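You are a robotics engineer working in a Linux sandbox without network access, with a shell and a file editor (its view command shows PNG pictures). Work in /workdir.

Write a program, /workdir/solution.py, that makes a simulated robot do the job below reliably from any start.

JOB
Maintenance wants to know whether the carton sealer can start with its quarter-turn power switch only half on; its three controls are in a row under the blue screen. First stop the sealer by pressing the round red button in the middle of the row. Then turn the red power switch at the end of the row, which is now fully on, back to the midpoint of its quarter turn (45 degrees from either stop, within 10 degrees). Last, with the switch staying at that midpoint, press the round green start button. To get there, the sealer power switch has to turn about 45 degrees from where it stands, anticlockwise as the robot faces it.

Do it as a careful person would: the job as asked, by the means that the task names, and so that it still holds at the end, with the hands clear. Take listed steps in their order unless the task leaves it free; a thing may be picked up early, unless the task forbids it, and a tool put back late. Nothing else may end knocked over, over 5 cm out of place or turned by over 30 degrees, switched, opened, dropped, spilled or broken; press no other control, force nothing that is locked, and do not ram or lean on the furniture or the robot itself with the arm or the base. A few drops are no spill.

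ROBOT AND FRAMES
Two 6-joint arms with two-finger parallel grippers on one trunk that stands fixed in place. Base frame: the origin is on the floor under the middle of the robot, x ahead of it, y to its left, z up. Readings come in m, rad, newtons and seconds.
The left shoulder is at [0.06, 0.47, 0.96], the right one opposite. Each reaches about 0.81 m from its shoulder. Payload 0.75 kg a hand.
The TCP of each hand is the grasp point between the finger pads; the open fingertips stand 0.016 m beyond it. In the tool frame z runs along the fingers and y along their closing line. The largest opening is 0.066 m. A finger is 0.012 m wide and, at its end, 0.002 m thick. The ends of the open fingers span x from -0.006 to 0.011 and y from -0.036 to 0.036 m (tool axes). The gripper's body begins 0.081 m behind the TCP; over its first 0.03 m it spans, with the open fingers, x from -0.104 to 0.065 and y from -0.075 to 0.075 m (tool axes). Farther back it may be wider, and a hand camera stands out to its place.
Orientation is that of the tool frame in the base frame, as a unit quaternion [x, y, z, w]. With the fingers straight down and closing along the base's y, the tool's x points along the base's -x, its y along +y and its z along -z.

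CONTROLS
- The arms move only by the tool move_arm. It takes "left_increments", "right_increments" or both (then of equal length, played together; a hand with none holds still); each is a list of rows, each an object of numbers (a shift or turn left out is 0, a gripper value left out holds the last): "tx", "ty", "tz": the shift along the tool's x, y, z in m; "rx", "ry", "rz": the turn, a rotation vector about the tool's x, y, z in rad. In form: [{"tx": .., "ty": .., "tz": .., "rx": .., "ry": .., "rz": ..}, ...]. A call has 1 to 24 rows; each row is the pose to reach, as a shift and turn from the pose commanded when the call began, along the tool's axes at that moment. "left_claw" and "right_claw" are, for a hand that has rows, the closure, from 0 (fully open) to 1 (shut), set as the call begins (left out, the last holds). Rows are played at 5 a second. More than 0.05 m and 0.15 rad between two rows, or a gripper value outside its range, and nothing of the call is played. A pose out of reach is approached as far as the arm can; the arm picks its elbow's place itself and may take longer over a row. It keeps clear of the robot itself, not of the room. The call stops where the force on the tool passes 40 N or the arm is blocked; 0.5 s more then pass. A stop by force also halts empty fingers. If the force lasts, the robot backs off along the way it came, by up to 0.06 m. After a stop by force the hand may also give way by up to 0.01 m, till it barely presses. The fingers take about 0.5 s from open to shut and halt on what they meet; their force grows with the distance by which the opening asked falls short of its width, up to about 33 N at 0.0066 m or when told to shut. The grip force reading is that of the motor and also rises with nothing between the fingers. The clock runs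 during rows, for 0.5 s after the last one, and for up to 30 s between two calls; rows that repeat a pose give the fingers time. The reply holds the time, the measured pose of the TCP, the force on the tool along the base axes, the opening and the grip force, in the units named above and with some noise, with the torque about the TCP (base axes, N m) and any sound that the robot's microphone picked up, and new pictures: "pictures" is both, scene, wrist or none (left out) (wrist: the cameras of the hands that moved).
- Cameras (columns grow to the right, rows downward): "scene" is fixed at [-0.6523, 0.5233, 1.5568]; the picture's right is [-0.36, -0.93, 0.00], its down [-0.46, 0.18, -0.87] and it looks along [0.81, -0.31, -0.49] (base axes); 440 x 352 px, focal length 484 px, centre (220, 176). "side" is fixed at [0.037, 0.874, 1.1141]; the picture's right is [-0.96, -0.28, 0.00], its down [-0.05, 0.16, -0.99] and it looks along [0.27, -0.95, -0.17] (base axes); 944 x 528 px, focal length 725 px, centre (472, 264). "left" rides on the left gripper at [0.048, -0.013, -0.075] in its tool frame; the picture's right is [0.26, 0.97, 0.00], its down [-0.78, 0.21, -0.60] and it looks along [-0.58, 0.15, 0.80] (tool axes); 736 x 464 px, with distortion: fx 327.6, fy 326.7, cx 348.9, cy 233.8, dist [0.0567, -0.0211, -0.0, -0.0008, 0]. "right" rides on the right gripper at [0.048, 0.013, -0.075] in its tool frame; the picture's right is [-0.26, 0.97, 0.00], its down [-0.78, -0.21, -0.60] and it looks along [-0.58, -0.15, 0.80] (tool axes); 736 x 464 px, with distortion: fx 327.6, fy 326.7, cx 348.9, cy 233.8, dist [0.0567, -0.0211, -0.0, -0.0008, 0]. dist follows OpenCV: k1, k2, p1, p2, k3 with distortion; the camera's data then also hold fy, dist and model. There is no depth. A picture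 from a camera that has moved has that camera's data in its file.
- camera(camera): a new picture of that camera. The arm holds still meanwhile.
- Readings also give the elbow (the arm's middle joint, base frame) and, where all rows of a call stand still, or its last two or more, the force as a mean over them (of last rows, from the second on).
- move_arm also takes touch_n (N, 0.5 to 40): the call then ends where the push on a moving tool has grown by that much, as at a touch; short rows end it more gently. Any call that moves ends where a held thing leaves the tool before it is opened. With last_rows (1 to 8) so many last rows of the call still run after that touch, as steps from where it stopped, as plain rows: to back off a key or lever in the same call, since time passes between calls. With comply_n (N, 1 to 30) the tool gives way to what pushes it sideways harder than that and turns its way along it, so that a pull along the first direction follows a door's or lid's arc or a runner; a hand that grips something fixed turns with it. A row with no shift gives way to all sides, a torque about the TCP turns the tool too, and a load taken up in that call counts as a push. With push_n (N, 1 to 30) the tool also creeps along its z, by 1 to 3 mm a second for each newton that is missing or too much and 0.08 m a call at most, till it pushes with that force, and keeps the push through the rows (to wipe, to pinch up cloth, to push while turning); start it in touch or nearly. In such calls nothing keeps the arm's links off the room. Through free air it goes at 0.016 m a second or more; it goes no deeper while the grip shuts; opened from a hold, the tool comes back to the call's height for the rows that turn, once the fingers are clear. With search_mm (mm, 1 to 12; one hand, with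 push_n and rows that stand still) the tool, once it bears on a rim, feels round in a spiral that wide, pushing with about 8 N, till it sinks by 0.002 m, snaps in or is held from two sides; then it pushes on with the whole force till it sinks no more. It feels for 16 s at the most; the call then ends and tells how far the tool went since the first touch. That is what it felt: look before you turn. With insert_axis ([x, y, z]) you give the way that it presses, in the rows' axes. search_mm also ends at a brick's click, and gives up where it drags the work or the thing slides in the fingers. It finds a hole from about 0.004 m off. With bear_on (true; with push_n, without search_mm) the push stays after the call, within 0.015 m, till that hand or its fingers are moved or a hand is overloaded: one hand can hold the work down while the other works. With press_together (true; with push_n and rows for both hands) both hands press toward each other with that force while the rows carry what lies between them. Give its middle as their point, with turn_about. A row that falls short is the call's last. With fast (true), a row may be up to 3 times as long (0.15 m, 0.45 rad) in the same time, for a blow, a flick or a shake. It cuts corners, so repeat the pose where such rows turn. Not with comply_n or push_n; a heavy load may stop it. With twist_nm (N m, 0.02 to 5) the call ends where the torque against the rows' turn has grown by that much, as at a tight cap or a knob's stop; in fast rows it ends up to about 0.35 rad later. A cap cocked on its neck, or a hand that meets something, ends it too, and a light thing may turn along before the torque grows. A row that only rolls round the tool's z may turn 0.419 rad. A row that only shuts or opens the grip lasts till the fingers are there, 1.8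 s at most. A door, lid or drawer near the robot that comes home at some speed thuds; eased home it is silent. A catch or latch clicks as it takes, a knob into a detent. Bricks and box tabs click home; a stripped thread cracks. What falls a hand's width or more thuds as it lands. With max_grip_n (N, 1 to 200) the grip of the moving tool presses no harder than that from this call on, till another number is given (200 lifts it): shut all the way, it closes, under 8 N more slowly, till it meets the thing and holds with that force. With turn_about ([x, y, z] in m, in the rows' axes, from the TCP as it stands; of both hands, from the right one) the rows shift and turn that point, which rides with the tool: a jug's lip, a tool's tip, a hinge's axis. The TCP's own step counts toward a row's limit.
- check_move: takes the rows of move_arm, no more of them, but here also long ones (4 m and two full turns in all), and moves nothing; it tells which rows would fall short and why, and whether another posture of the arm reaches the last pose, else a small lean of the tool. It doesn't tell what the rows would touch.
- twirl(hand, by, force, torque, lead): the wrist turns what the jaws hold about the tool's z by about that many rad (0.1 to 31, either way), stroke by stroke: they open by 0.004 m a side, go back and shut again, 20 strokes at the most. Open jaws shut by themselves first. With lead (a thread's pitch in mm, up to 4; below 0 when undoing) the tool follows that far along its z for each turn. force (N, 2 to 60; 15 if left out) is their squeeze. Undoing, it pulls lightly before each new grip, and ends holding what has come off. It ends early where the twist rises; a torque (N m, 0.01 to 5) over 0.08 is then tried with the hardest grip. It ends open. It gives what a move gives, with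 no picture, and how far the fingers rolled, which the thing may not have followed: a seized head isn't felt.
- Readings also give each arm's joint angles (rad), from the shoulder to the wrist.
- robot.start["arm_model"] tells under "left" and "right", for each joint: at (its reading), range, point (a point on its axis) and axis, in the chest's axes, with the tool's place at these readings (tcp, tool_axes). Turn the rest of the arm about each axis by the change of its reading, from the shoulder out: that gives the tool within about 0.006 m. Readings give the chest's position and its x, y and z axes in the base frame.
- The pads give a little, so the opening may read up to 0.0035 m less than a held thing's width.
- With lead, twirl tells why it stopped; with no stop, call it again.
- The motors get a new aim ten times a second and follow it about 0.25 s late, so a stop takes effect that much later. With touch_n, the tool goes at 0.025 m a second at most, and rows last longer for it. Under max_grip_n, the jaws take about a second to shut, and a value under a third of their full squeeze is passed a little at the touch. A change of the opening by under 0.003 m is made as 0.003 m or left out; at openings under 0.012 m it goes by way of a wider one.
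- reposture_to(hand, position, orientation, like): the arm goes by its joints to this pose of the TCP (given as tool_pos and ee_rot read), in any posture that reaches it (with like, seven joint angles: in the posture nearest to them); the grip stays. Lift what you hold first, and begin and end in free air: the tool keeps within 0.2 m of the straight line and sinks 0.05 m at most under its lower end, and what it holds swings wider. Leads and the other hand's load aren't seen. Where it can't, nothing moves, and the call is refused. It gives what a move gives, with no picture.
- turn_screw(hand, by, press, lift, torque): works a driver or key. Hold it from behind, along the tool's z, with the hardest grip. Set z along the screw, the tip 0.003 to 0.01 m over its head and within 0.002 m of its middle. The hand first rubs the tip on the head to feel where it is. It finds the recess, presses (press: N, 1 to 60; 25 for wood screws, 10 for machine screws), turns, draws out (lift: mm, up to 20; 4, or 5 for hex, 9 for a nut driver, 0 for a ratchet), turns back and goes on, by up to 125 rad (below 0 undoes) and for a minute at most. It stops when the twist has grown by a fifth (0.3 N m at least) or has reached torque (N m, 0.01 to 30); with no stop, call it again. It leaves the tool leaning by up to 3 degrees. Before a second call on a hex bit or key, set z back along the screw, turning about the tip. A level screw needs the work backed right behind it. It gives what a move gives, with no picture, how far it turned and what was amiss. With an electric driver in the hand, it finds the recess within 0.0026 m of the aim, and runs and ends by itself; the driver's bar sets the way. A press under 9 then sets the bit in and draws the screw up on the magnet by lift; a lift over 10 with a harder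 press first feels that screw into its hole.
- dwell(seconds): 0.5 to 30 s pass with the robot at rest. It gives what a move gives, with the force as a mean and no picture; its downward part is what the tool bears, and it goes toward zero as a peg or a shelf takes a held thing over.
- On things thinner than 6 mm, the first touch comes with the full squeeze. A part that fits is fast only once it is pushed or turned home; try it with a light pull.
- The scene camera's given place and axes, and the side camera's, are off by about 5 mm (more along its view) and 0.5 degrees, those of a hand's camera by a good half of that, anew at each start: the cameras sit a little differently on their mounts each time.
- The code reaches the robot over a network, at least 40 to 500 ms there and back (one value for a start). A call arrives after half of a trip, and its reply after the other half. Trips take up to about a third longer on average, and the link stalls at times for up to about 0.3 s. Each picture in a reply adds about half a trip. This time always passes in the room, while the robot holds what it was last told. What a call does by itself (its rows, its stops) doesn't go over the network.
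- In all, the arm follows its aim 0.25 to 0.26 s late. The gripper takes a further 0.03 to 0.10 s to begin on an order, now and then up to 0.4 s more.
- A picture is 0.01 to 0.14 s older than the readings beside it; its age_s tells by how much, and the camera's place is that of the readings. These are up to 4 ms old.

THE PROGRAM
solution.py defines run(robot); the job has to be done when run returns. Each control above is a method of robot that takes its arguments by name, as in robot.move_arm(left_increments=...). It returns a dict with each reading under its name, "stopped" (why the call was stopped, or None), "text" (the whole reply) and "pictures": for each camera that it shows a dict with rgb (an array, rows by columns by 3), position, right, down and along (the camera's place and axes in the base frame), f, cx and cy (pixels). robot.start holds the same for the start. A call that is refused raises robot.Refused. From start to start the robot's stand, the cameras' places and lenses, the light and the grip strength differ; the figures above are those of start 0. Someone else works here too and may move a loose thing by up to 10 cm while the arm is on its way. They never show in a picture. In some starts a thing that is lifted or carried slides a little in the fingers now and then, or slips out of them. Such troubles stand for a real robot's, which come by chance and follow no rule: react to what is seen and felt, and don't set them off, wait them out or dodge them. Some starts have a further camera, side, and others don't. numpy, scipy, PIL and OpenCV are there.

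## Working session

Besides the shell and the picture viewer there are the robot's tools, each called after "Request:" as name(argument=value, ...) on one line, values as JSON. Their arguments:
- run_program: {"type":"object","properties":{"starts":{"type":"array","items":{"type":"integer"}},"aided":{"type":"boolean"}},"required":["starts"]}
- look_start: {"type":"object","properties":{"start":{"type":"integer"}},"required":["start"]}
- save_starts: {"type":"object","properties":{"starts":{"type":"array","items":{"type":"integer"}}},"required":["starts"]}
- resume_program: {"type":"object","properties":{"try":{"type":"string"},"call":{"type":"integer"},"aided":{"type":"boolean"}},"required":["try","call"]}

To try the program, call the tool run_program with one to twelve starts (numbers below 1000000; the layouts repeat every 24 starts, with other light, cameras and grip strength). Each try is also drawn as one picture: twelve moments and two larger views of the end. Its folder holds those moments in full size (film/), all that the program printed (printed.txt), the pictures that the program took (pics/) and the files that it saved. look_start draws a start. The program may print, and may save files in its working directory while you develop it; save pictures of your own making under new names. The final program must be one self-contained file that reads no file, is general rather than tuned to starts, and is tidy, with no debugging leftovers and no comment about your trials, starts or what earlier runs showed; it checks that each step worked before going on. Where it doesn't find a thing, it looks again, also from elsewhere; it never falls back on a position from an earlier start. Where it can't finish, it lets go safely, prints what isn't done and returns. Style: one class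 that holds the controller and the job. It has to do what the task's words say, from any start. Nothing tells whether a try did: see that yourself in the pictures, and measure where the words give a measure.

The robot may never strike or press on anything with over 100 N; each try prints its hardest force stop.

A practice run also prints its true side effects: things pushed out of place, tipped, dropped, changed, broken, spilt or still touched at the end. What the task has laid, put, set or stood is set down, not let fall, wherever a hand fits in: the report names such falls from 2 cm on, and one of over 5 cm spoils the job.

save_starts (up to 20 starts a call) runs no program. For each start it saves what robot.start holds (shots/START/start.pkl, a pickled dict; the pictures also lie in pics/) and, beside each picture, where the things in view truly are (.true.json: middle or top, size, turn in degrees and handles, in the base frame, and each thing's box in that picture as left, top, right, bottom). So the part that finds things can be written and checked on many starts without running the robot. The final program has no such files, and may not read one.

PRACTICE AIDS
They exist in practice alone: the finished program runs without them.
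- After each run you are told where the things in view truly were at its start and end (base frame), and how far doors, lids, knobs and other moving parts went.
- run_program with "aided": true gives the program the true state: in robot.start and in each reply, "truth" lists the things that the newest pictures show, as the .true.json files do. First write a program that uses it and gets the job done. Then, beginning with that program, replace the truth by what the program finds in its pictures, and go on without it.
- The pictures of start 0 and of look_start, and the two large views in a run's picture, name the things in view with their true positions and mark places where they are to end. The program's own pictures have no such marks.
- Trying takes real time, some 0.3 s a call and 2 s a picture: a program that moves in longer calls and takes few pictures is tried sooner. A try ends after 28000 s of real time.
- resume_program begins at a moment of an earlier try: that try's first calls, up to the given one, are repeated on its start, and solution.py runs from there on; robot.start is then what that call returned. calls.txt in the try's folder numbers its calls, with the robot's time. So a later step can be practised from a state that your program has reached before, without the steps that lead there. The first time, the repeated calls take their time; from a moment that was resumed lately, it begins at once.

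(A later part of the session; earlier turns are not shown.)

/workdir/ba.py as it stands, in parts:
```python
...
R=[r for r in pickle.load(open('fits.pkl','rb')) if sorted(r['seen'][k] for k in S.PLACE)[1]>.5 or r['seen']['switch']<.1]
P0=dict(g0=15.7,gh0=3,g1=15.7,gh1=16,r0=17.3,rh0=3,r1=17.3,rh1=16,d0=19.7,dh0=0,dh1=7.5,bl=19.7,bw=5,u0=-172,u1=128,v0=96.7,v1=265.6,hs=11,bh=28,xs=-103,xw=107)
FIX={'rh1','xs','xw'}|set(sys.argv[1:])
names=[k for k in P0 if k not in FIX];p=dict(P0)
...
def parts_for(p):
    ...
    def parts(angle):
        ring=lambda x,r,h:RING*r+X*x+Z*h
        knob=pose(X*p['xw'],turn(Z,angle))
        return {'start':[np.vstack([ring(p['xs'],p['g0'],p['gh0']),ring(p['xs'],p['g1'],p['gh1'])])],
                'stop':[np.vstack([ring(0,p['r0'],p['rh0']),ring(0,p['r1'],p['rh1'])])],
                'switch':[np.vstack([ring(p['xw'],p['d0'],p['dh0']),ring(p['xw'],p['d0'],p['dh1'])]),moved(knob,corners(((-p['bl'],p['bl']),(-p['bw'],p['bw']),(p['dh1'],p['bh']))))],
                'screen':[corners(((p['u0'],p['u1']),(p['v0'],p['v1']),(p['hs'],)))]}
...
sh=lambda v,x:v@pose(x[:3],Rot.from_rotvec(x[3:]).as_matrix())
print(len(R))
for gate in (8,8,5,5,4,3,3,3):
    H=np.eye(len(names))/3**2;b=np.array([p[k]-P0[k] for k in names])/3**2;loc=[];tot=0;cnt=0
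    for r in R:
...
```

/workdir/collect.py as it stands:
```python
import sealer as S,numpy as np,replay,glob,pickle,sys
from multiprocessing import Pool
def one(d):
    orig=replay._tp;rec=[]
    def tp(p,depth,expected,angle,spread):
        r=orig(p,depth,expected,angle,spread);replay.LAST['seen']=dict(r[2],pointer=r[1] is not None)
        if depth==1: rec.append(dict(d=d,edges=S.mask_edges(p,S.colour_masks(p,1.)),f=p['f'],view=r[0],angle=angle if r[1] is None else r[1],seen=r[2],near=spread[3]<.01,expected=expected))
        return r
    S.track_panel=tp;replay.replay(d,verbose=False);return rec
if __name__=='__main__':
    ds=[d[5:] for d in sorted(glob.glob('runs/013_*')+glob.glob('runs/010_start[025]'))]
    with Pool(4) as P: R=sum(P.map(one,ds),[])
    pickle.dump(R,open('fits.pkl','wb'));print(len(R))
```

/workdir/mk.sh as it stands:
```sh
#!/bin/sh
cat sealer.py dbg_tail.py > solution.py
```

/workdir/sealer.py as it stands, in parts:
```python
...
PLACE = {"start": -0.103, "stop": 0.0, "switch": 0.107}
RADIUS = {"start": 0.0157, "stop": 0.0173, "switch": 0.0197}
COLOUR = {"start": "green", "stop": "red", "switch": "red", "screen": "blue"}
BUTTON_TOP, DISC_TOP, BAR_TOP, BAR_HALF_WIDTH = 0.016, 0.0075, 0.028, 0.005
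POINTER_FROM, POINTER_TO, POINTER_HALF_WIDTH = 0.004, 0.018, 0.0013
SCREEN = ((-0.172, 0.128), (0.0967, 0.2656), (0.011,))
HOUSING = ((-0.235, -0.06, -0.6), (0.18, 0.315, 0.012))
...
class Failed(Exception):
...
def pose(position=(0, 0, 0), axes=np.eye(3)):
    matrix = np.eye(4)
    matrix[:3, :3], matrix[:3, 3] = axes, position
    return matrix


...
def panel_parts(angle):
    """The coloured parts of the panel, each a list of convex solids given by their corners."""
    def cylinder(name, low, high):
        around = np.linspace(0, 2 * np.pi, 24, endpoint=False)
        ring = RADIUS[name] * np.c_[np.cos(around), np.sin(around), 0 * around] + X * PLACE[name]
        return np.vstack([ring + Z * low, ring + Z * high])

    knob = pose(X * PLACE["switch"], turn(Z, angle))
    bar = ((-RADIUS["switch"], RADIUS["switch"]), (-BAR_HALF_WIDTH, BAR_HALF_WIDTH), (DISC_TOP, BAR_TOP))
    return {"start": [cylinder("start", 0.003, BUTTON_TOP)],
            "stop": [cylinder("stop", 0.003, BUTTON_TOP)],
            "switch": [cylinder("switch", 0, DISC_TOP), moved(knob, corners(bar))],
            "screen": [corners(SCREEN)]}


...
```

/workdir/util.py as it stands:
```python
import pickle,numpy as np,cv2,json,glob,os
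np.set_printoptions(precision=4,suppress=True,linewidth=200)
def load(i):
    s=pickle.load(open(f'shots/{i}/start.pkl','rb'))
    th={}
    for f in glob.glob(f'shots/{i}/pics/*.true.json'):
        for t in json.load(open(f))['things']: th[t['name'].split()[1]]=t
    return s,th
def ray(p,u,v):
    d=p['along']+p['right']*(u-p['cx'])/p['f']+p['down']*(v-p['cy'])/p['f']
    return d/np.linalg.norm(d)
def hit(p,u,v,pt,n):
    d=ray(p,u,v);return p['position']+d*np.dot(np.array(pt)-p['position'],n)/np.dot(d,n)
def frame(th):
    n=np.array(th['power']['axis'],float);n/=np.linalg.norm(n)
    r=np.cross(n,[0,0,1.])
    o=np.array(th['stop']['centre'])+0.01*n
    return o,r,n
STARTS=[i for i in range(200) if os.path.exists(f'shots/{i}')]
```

```bash
cd /workdir && python3 - <<'E'
from util import load
s,th=load(0)
for k,v in th.items(): print(k,{a:b for a,b in v.items() if a!='box'})
s=open('ba.py').read()
s=s.replace("P0=dict(g0=15.7,gh0=3,g1=15.7,gh1=16,r0=17.3,rh0=3,r1=17.3,rh1=16,d0=19.7,dh0=0,dh1=7.5,bl=19.7,bw=5,u0=-172,u1=128,v0=96.7,v1=265.6,hs=11,bh=28,xs=-103,xw=107)",
"P0=dict(g0=15.9,gh0=2.6,g1=16,gh1=12,g2=14,gh2=15,r0=17.4,rh0=1.5,r1=17.7,rh1=12,r2=15,rh2=15,d0=19.7,dh0=0,dh1=7,bl=19.6,bw=5.2,u0=-172.7,u1=129,v0=97.6,v1=266,hs=9,bh=28,xs=-103,xw=107)")
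s=s.replace("FIX={'rh1','xs','xw'}","FIX={'bh','xs','xw'}")
s=s.replace("ring(p['xs'],p['g1'],p['gh1'])])","ring(p['xs'],p['g1'],p['gh1']),ring(p['xs'],p['g2'],p['gh2'])])").replace("ring(0,p['r1'],p['rh1'])])","ring(0,p['r1'],p['rh1']),ring(0,p['r2'],p['rh2'])])")
s=s.replace("print(len(R))\n","print(len(R))\nfor r in R: r['view']=r['view']@pose(Z*.003)\n")
open('ba.py','w').write(s)
E
python3 ba.py | tail -2; python3 ba.py g2 r2 gh2 rh2 | tail -1;  sed -i 's/g2=14,gh2=15/g2=5,gh2=10/; s/r2=15,rh2=15/r2=5,rh2=10/' ba.py; python3 ba.py g2 r2 gh2 rh2 | tail -1
```

```text
stop {'name': 'sealer stop button', 'centre': [0.359, 0.265, 0.885], 'handles': [[0.353, 0.265, 0.885]], 'moves': 'slides', 'axis': [1.0, 0.0, 0.0], 'now': -0.0, 'shut_open': [0.0, 0.004]}
power {'name': 'sealer power switch', 'centre': [0.355, 0.158, 0.885], 'handles': [[0.347, 0.158, 0.885]], 'moves': 'turns', 'axis': [1.0, 0.0, 0.0], 'pivot': [0.369, 0.158, 0.885], 'now': 90.0, 'shut_open': [0.0, 90.0]}
start {'name': 'sealer start button', 'centre': [0.359, 0.368, 0.885], 'handles': [[0.353, 0.368, 0.885]], 'moves': 'slides', 'axis': [1.0, 0.0, 0.0], 'now': -0.0, 'shut_open': [0.0, 0.004]}
3 122623 g0=15.9 gh0=2.7 g1=16.1 gh1=11.1 g2=14.3 gh2=13.9 r0=17.4 rh0=1.6 r1=17.8 rh1=11.8 r2=17.0 rh2=13.5 d0=19.7 dh0=-0.0 dh1=7.0 bl=19.6 bw=5.2 u0=-172.5 u1=129.0 v0=97.5 v1=266.2 hs=9.3
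3 122909 g0=15.9 gh0=2.7 g1=16.1 gh1=11.2 g2=14.3 gh2=13.9 r0=17.4 rh0=1.5 r1=17.8 rh1=11.7 r2=17.0 rh2=13.4 d0=19.7 dh0=-0.0 dh1=7.0 bl=19.6 bw=5.2 u0=-172.6 u1=129.0 v0=97.5 v1=266.2 hs=9.3
3 122264 g0=15.9 gh0=2.9 g1=16.1 gh1=11.5 r0=17.4 rh0=1.6 r1=17.7 rh1=12.5 d0=19.7 dh0=0.0 dh1=7.0 bl=19.6 bw=5.2 u0=-172.7 u1=129.0 v0=97.6 v1=266.2 hs=9.2
3 122126 g0=15.9 gh0=2.6 g1=16.1 gh1=11.9 r0=17.4 rh0=1.4 r1=17.7 rh1=12.5 d0=19.7 dh0=-0.1 dh1=6.9 bl=19.6 bw=5.2 u0=-172.7 u1=129.0 v0=97.6 v1=266.3 hs=9.0
```

```bash
cd /workdir && python3 - <<'E'
s=open('sealer.py').read()
def rep(a,b,n=1):
    global s
    assert s.count(a)==n,(s.count(a),a)
    s=s.replace(a,b)
rep('RADIUS = {"start": 0.0157, "stop": 0.0173, "switch": 0.0197}','RADIUS = {"start": 0.016, "stop": 0.0176, "switch": 0.0197}')
rep('BUTTON_TOP, DISC_TOP, BAR_TOP, BAR_HALF_WIDTH = 0.016, 0.0075, 0.028, 0.005\n','BUTTON_TOP, DISC_TOP, BAR_TOP, BAR_HALF_WIDTH = 0.016, 0.007, 0.028, 0.0052\nBUTTON_SIDE = (0.002, 0.0123)       # between its bezel and its rounded top\n')
rep('SCREEN = ((-0.172, 0.128), (0.0967, 0.2656), (0.011,))','SCREEN = ((-0.1727, 0.129), (0.0976, 0.2662), (0.0091,))')
rep('[cylinder("start", 0.003, BUTTON_TOP)]','[cylinder("start", *BUTTON_SIDE)]')
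rep('[cylinder("stop", 0.003, BUTTON_TOP)]','[cylinder("stop", *BUTTON_SIDE)]')
open('sealer.py','w').write(s)
E
cp fits.pkl fits_old.pkl; python3 collect.py; python3 - <<'E'
import pickle,numpy as np,sealer as S
for f in ('fits_old.pkl','fits.pkl'):
    R=pickle.load(open(f,'rb'))
    top=np.array([max(r['seen'][k] for k in S.PLACE) for r in R]);print(f,np.sort(top)[:14].round(2),np.mean([sum(r['seen'].values()) for r in R]).round(3))
E
python3 replay.py 013_start1 009_start2 | cut -c1-120 | grep -v "^1[0-3][0-9] .*ang 17"
```

```text
328
fits_old.pkl [0.38 0.42 0.55 0.59 0.61 0.65 0.66 0.7  0.71 0.74 0.75 0.75 0.75 0.76] 2.307
fits.pkl [0.36 0.62 0.68 0.7  0.7  0.72 0.75 0.75 0.78 0.79 0.79 0.79 0.8  0.82] 2.423
013_start1
9   tip [ 6.2 27.5 84.9] off [ 2.7 -3.4  1.5] skew [-0.4  0.5 -0.4] ang 0.1 1.00 1.00 1.00 0.18 1.00 0.25s
12   tip [-0.6 19.8 67.2] off [ 3.  -2.6  1.5] skew [-0.3  0.5 -0.3] ang 0.1 1.00 1.00 1.00 0.23 0.00 0.16s
14 N tip [-1.7 -2.2 33.4] off [ 2.7 -2.6  0.8] skew [-0.2  0.5 -0.4] ang 0.1 0.55 1.00 0.61 0.25 0.00 0.18s
16 N tip [-0.9 -2.4 31. ] off [ 3.1 -2.4  0.7] skew [-0.2  0.5 -0.4] ang 0.1 0.36 1.00 0.55 0.25 0.00 0.17s
41   tip [105.   16.2  61.7] off [ 3.7 -2.9  0.8] skew [-0.4 -0.1 -0.3] ang 0.0 1.00 1.00 1.00 0.46 1.00 0.15s
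43   tip [109.6  18.4  60.7] off [ 3.8 -3.1  0.8] skew [-0.3 -0.1 -0.3] ang 0.0 0.99 1.00 1.00 0.44 1.00 0.18s
44   tip [109.7  18.4  60.7] off [ 3.8 -3.1  0.8] skew [-0.3 -0.  -0.2] ang -0.0 0.93 1.00 1.00 0.44 1.00 0.18s
47 N tip [108.7   7.3  38.4] off [ 4.1 -2.9  0.8] skew [-0.3  0.  -0.2] ang -0.1 0.38 1.00 1.00 0.41 1.00 0.14s
49 N tip [108.4   0.2  23.2] off [ 3.9 -2.9  0.9] skew [-0.3  0.1 -0.1] ang -0.3 0.00 0.90 1.00 0.31 1.00 0.14s
51 N tip [107.7  -4.   11. ] off [ 3.6 -2.8  0.8] skew [-0.4 -0.  -0. ] ang -0.2 0.00 0.70 0.95 0.04 1.00 0.19s
54 N tip [107.   -4.6  10.8] off [ 3.7 -2.7  0.9] skew [-0.4 -0.2 -0. ] ang 0.2 0.00 1.00 0.99 0.02 1.00 0.22s
56 N tip [108.2  -4.5  10.4] off [ 3.9 -2.4  0.9] skew [-0.4 -0.1 -0.1] ang 15.7 0.00 0.20 0.98 0.07 1.00 0.14s
59 N tip [109.4  -4.   10.3] off [ 4.  -2.2  0.8] skew [-0.   0.1 -0.3] ang 30.8 0.00 0.38 0.96 0.03 1.00 0.15s
61 N tip [110.3  -3.4  10.7] off [ 3.3 -1.7  0.8] skew [-0.1  0.1 -0. ] ang 45.0 0.00 0.11 0.99 0.00 1.00 0.14s
69   tip [100.1   8.   63.9] off [ 2.5 -1.6  1.2] skew [-0.2  0.6 -0.6] ang 45.1 0.00 0.96 1.00 0.18 1.00 0.17s
75   tip [-74.6  20.2  62. ] off [ 4.3 -4.9  2.2] skew [-0.4  0.3  0.3] ang 45.1 0.78 0.80 0.00 0.20 0.00 0.15s
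77   tip [-82.7  17.5  63.2] off [ 4.2 -3.7  1.5] skew [-0.2  0.5  0.2] ang 45.1 1.00 0.68 0.00 0.19 0.00 0.15s
79 N tip [-101.8   -1.7   30.4] off [ 4.2 -3.7  1.5] skew [-0.2  0.5  0.2] ang 45.1 NONE 0.22s
89   tip [-85.4  18.2  60.1] off [ 4.3 -3.7  1.4] skew [-0.4  0.4  0.2] ang 45.1 1.00 0.67 0.00 0.19 0.00 0.15s
91   tip [-79.7  31.9  69.1] off [ 4.6 -4.5  2. ] skew [-0.2  0.4  0.5] ang 45.1 1.00 0.63 0.00 0.21 0.00 0.15s
94   tip [-89.1  20.8  61.1] off [ 4.5 -3.7  1.4] skew [-0.3  0.3  0. ] ang 45.1 1.00 0.48 0.00 0.18 0.00 0.14s
96   tip [-80.5  22.7  59.5] off [ 4.3 -3.8  1.6] skew [-0.3  0.3  0.2] ang 45.1 1.00 0.62 0.00 0.19 0.00 0.15s
98 N tip [-102.4   -1.8   31. ] off [ 3.9 -3.4  0.8] skew [-0.4  0.5  0.1] ang 45.1 0.68 0.00 0.00 0.21 0.00 0.11s
108   tip [-86.2  19.6  61.7] off [ 3.6 -3.7  1.3] skew [-0.3  0.4  0.2] ang 45.1 1.00 0.68 0.00 0.19 0.00 0.15s
110   tip [-82.2  29.9  56.4] off [ 4.4 -3.6  1.6] skew [-0.3  0.3  0.1] ang 45.1 1.00 0.56 0.00 0.20 0.00 0.17s
113   tip [-77.6  18.   73.3] off [ 4.1 -5.   2.1] skew [-0.3  0.7  0.6] ang 45.1 0.97 0.99 0.00 0.19 0.00 0.12s
115   tip [-81.9  23.   59.4] off [ 4.4 -4.2  1.8] skew [-0.3  0.4  0.4] ang 45.1 1.00 0.68 0.00 0.20 0.00 0.15s
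117 N tip [-103.2   -1.7   31.6] off [ 3.7 -3.2  1. ] skew [-0.4  0.7  0.1] ang 45.1 0.75 0.00 0.00 0.21 0.00 0.12s
136   tip [104.   18.3  58.6] off [ 3.7 -3.   0.8] skew [-0.4 -0.2 -0.3] ang 45.1 0.91 1.00 1.00 0.47 1.00 0.17s
138   tip [108.4  21.4  57.9] off [ 3.6 -3.2  1.1] skew [-0.4 -0.1 -0.2] ang 45.2 0.74 1.00 1.00 0.45 1.00 0.18s
141   tip [108.4  39.7  93.4] off [ 3.3 -3.2  1.9] skew [-0.5  0.2 -0.4] ang 45.5 1.00 1.00 1.00 0.49 1.00 0.14s
009_start2
7   tip [-3.3 14.5 91.4] off [-0.5  3.2 -2.6] skew [ 0.4  1.2 -0.9] ang 0.1 0.61 1.00 1.00 0.47 1.00 0.19s
10   tip [ 0.1 11.2 73.1] off [-0.7  2.7 -2.5] skew [ 0.4  1.2 -0.9] ang 0.2 0.63 1.00 1.00 0.35 1.00 0.15s
12   tip [ 2.5 12.5 68.3] off [-0.9  2.5 -2.8] skew [ 0.3  1.1 -0.9] ang 0.2 0.64 1.00 1.00 0.37 1.00 0.15s
15 N tip [ 1.1  1.3 29.2] off [-1.3  2.3 -3. ] skew [ 0.5  1.2 -0.7] ang 0.2 0.48 0.98 1.00 0.29 0.00 0.18s
31   tip [104.5   1.6  67.1] off [-1.3  2.1 -2.1] skew [ 0.2  1.  -0.6] ang -0.0 0.79 0.87 1.00 0.61 1.00 0.18s
33   tip [108.2  11.4  61.9] off [-1.4  1.7 -2. ] skew [ 0.3  1.1 -0.6] ang 0.1 0.25 1.00 1.00 0.64 1.00 0.22s
34   tip [108.2  11.6  61.8] off [-1.4  1.7 -1.9] skew [ 0.3  1.1 -0.6] ang 0.1 0.26 1.00 1.00 0.64 1.00 0.18s
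37 N tip [108.8   9.2  35.9] off [-1.7  1.7 -2.1] skew [ 0.4  1.1 -0.6] ang 0.1 0.11 1.00 1.00 0.54 1.00 0.14s
39 N tip [106.7   6.6  35.1] off [-1.4  2.  -2.5] skew [ 0.3  1.1 -0.6] ang 0.1 0.20 1.00 1.00 0.51 1.00 0.15s
41 N tip [107.7  -4.8  11.4] off [-1.9  2.  -2.6] skew [ 0.3  1.1 -0.7] ang 0.4 0.00 0.53 0.87 0.38 1.00 0.18s
44 N tip [106.8  -4.6   9.2] off [-1.9  2.2 -2.4] skew [ 0.3  1.  -0.7] ang 0.5 0.00 0.65 0.89 0.38 1.00 0.18s
46 N tip [107.5  -4.4   8.8] off [-1.9  2.1 -2.4] skew [ 0.2  1.  -0.8] ang 0.7 0.00 0.84 0.79 0.32 1.00 0.26s
48 N tip [108.8  -4.5   8.8] off [-2.6  3.2 -2.5] skew [ 0.6  1.3 -0.6] ang 17.4 0.00 0.36 0.74 0.19 1.00 0.19s
54   tip [105.5   5.   61.6] off [-2.2  2.7 -2.4] skew [ 0.6  1.3 -0.6] ang 17.0 0.10 0.11 1.00 0.69 1.00 0.14s
56   tip [103.4   5.7  60.4] off [-1.5  2.5 -2.9] skew [ 0.3  1.  -0.8] ang 17.0 0.41 0.05 1.00 0.65 1.00 0.21s
58   tip [100.2   1.5  64.5] off [-2.   4.  -1.4] skew [ 1.6  1.4 -1.5] ang 16.4 0.46 0.04 1.00 0.37 1.00 0.21s
61   tip [98.5 11.  59. ] off [ 0.9  3.4 -2.9] skew [ 1.5 -0.4 -3.6] ang 15.6 0.07 0.13 0.91 0.45 1.00 0.15s
63   tip [101.3   0.3  72.2] off [-5.6  9.   0.3] skew [ 3.6  2.5 -2.9] ang 15.6 0.28 0.18 0.76 0.38 1.00 0.18s
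65   tip [107.8  24.5  53.3] off [-1.4  1.7 -3.2] skew [ 0.2  0.8 -0.8] ang 16.8 0.04 0.46 1.00 0.52 1.00 0.19s
68   tip [100.8  -2.6  63. ] off [-1.9  3.3 -1.8] skew [ 1.1  1.3 -1. ] ang 16.6 0.51 0.04 1.00 0.46 1.00 0.18s
70   tip [102.3   5.3  61.3] off [-1.8  2.9 -2.1] skew [ 0.7  1.3 -0.9] ang 16.7 0.44 0.05 1.00 0.53 1.00 0.26s
72   tip [102.3   8.5  60.6] off [-1.5  2.5 -2.9] skew [ 0.4  0.9 -0.9] ang 16.7 0.34 0.05 1.00 0.55 1.00 0.25s
75 N tip [106.3  27.1  37.2] off [-1.5  2.2 -2.8] skew [ 0.4  1.  -0.8] ang 17.1 0.00 0.75 1.00 0.68 1.00 0.18s
77 N tip [105.    1.7  36.9] off [-2.   2.3 -2.4] skew [ 0.6  1.2 -0.6] ang 17.2 0.40 0.13 0.99 0.63 1.00 0.18s
79 N tip [104.1   0.   36.8] off [-2.   2.7 -2.3] skew [ 0.6  1.3 -0.6] ang 17.1 0.49 0.12 1.00 0.62 1.00 0.25s
82 N tip [103.8  -3.5  37.5] off [-1.7  2.4 -2.5] skew [ 0.5  1.2 -0.6] ang 17.2 0.44 0.09 0.95 0.62 1.00 0.25s
84 N tip [105.3  -1.9  37.4] off [-2.   2.6 -2.7] skew [ 0.6  1.3 -0.6] ang 17.0 0.37 0.10 0.95 0.61 1.00 0.26s
86 N tip [105.2   5.9  36.8] off [-2.   2.6 -2.7] skew [ 0.6  1.3 -0.7] ang 17.1 0.40 0.47 1.00 0.63 1.00 0.23s
89 N tip [109.6  21.2  10.7] off [-1.7  2.2 -3.1] skew [ 0.4  1.  -0.8] ang 17.1 0.00 0.58 1.00 0.59 1.00 0.19s
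91 N tip [107.7  -3.3   9.4] off [-2.   2.6 -3. ] skew [ 0.5  1.2 -0.8] ang 17.3 0.00 0.40 0.87 0.46 1.00 0.23s
93 N tip [108.3  -2.9   9.3] off [-2.3  2.8 -2.8] skew [ 0.6  1.3 -0.6] ang 17.2 0.00 0.33 0.78 0.21 1.00 0.19s
98   tip [107.    9.9  62.2] off [-1.8  2.6 -2.1] skew [ 0.5  1.3 -0.7] ang 16.9 0.00 0.29 1.00 0.69 1.00 0.22s
101   tip [103.9   7.4  63.6] off [-2.1  3.  -1.9] skew [ 0.7  1.4 -0.7] ang 16.8 0.00 0.26 1.00 0.69 1.00 0.22s
103   tip [102.2   4.7  64.8] off [-2.1  3.1 -1.9] skew [ 0.7  1.4 -0.7] ang 16.9 0.00 0.08 1.00 0.69 1.00 0.22s
105   tip [101.3   3.1  64.9] off [-1.9  2.6 -2.1] skew [ 0.5  1.3 -0.7] ang 16.9 0.00 0.04 1.00 0.69 1.00 0.14s
108   tip [103.5   4.4  64.7] off [-2.   2.8 -2.3] skew [ 0.5  1.3 -0.6] ang 16.9 0.00 0.05 1.00 0.69 1.00 0.18s
110   tip [101.9   7.2  63.7] off [-2.   2.8 -2.1] skew [ 0.5  1.3 -0.7] ang 16.9 0.00 0.24 1.00 0.70 1.00 0.22s
112   tip [102.4  12.3  62.4] off [-1.7  2.7 -2.6] skew [ 0.5  1.2 -0.7] ang 16.8 0.00 0.30 1.00 0.69 1.00 0.25s
115 N tip [107.3  30.8  35.2] off [-1.6  2.3 -2.8] skew [ 0.5  1.1 -0.7] ang 16.8 0.00 0.81 1.00 0.68 1.00 0.19s
117 N tip [105.8   2.8  36.5] off [-1.7  2.6 -2.3] skew [ 0.6  1.2 -0.6] ang 16.9 0.37 0.16 0.98 0.63 1.00 0.23s
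124 N tip [108.4  -1.4   9.1] off [-2.3  2.7 -2.8] skew [ 0.4  1.2 -0.8] ang 33.5 0.00 0.36 0.82 0.11 1.00 0.18s
126 N tip [108.8  -1.1   9.3] off [-2.2  3.  -3.3] skew [ 0.4  1.3 -0.9] ang 43.5 0.00 0.10 0.76 0.06 1.00 0.15s
131   tip [100.3   6.2  61.6] off [-2.1  3.  -3. ] skew [ 0.5  1.2 -0.7] ang 41.2 0.00 0.82 1.00 0.29 1.00 0.20s
136   tip [-102.4  -16.8   73.5] off [-1.6  3.2 -2.1] skew [ 1.   1.7 -0.3] ang 41.2 0.79 0.81 0.00 0.26 0.00 0.16s
138   tip [-102.8   11.9   61.9] off [ 0.2  2.5 -3.3] skew [ 0.5  1.1 -0.9] ang 41.2 0.83 1.00 0.00 0.35 0.00 0.13s
140   tip [-105.1   19.7   63.9] off [ 0.1  2.5 -3.2] skew [ 0.5  1.1 -1. ] ang 41.2 0.85 1.00 0.00 0.33 0.00 0.17s
142   tip [-102.5   14.7   67.7] off [-0.4  3.1 -2.5] skew [ 0.8  1.4 -0.8] ang 41.2 0.83 1.00 0.00 0.29 0.00 0.16s
145   tip [-101.    21.8   65.7] off [ 0.6  2.5 -3.2] skew [ 0.5  1.1 -1. ] ang 41.2 0.89 1.00 0.00 0.42 0.00 0.15s
147   tip [-103.1   15.8   67.2] off [-0.2  2.8 -2.8] skew [ 0.6  1.3 -0.8] ang 41.2 0.86 1.00 0.00 0.29 0.00 0.14s
149   tip [-100.4   16.2   64.6] off [ 0.2  2.4 -3.3] skew [ 0.5  1.1 -1. ] ang 41.2 0.78 1.00 0.00 0.41 0.00 0.14s
152 N tip [-103.7    0.5   29.4] off [-1.4  2.7 -3.1] skew [ 0.9  1.6 -0.7] ang 41.2 0.69 1.00 0.00 0.24 0.00 0.19s
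167   tip [105.7  -9.8  68.7] off [-2.   1.7 -1.8] skew [ 0.3  1.2 -0.6] ang 41.3 0.78 0.57 0.94 0.59 1.00 0.20s
169   tip [106.9   1.2  62.8] off [-1.7  1.6 -1.8] skew [ 0.3  1.2 -0.6] ang 40.9 0.64 1.00 0.95 0.62 1.00 0.19s
171   tip [106.6  14.5  59.7] off [-1.6  2.  -2.1] skew [ 0.3  1.1 -0.7] ang 41.1 0.23 1.00 1.00 0.64 1.00 0.19s
174   tip [105.8  24.7  97.3] off [-1.6  1.8 -2.4] skew [-0.   0.8 -0.7] ang 41.2 0.78 1.00 1.00 0.87 1.00 0.16s
```

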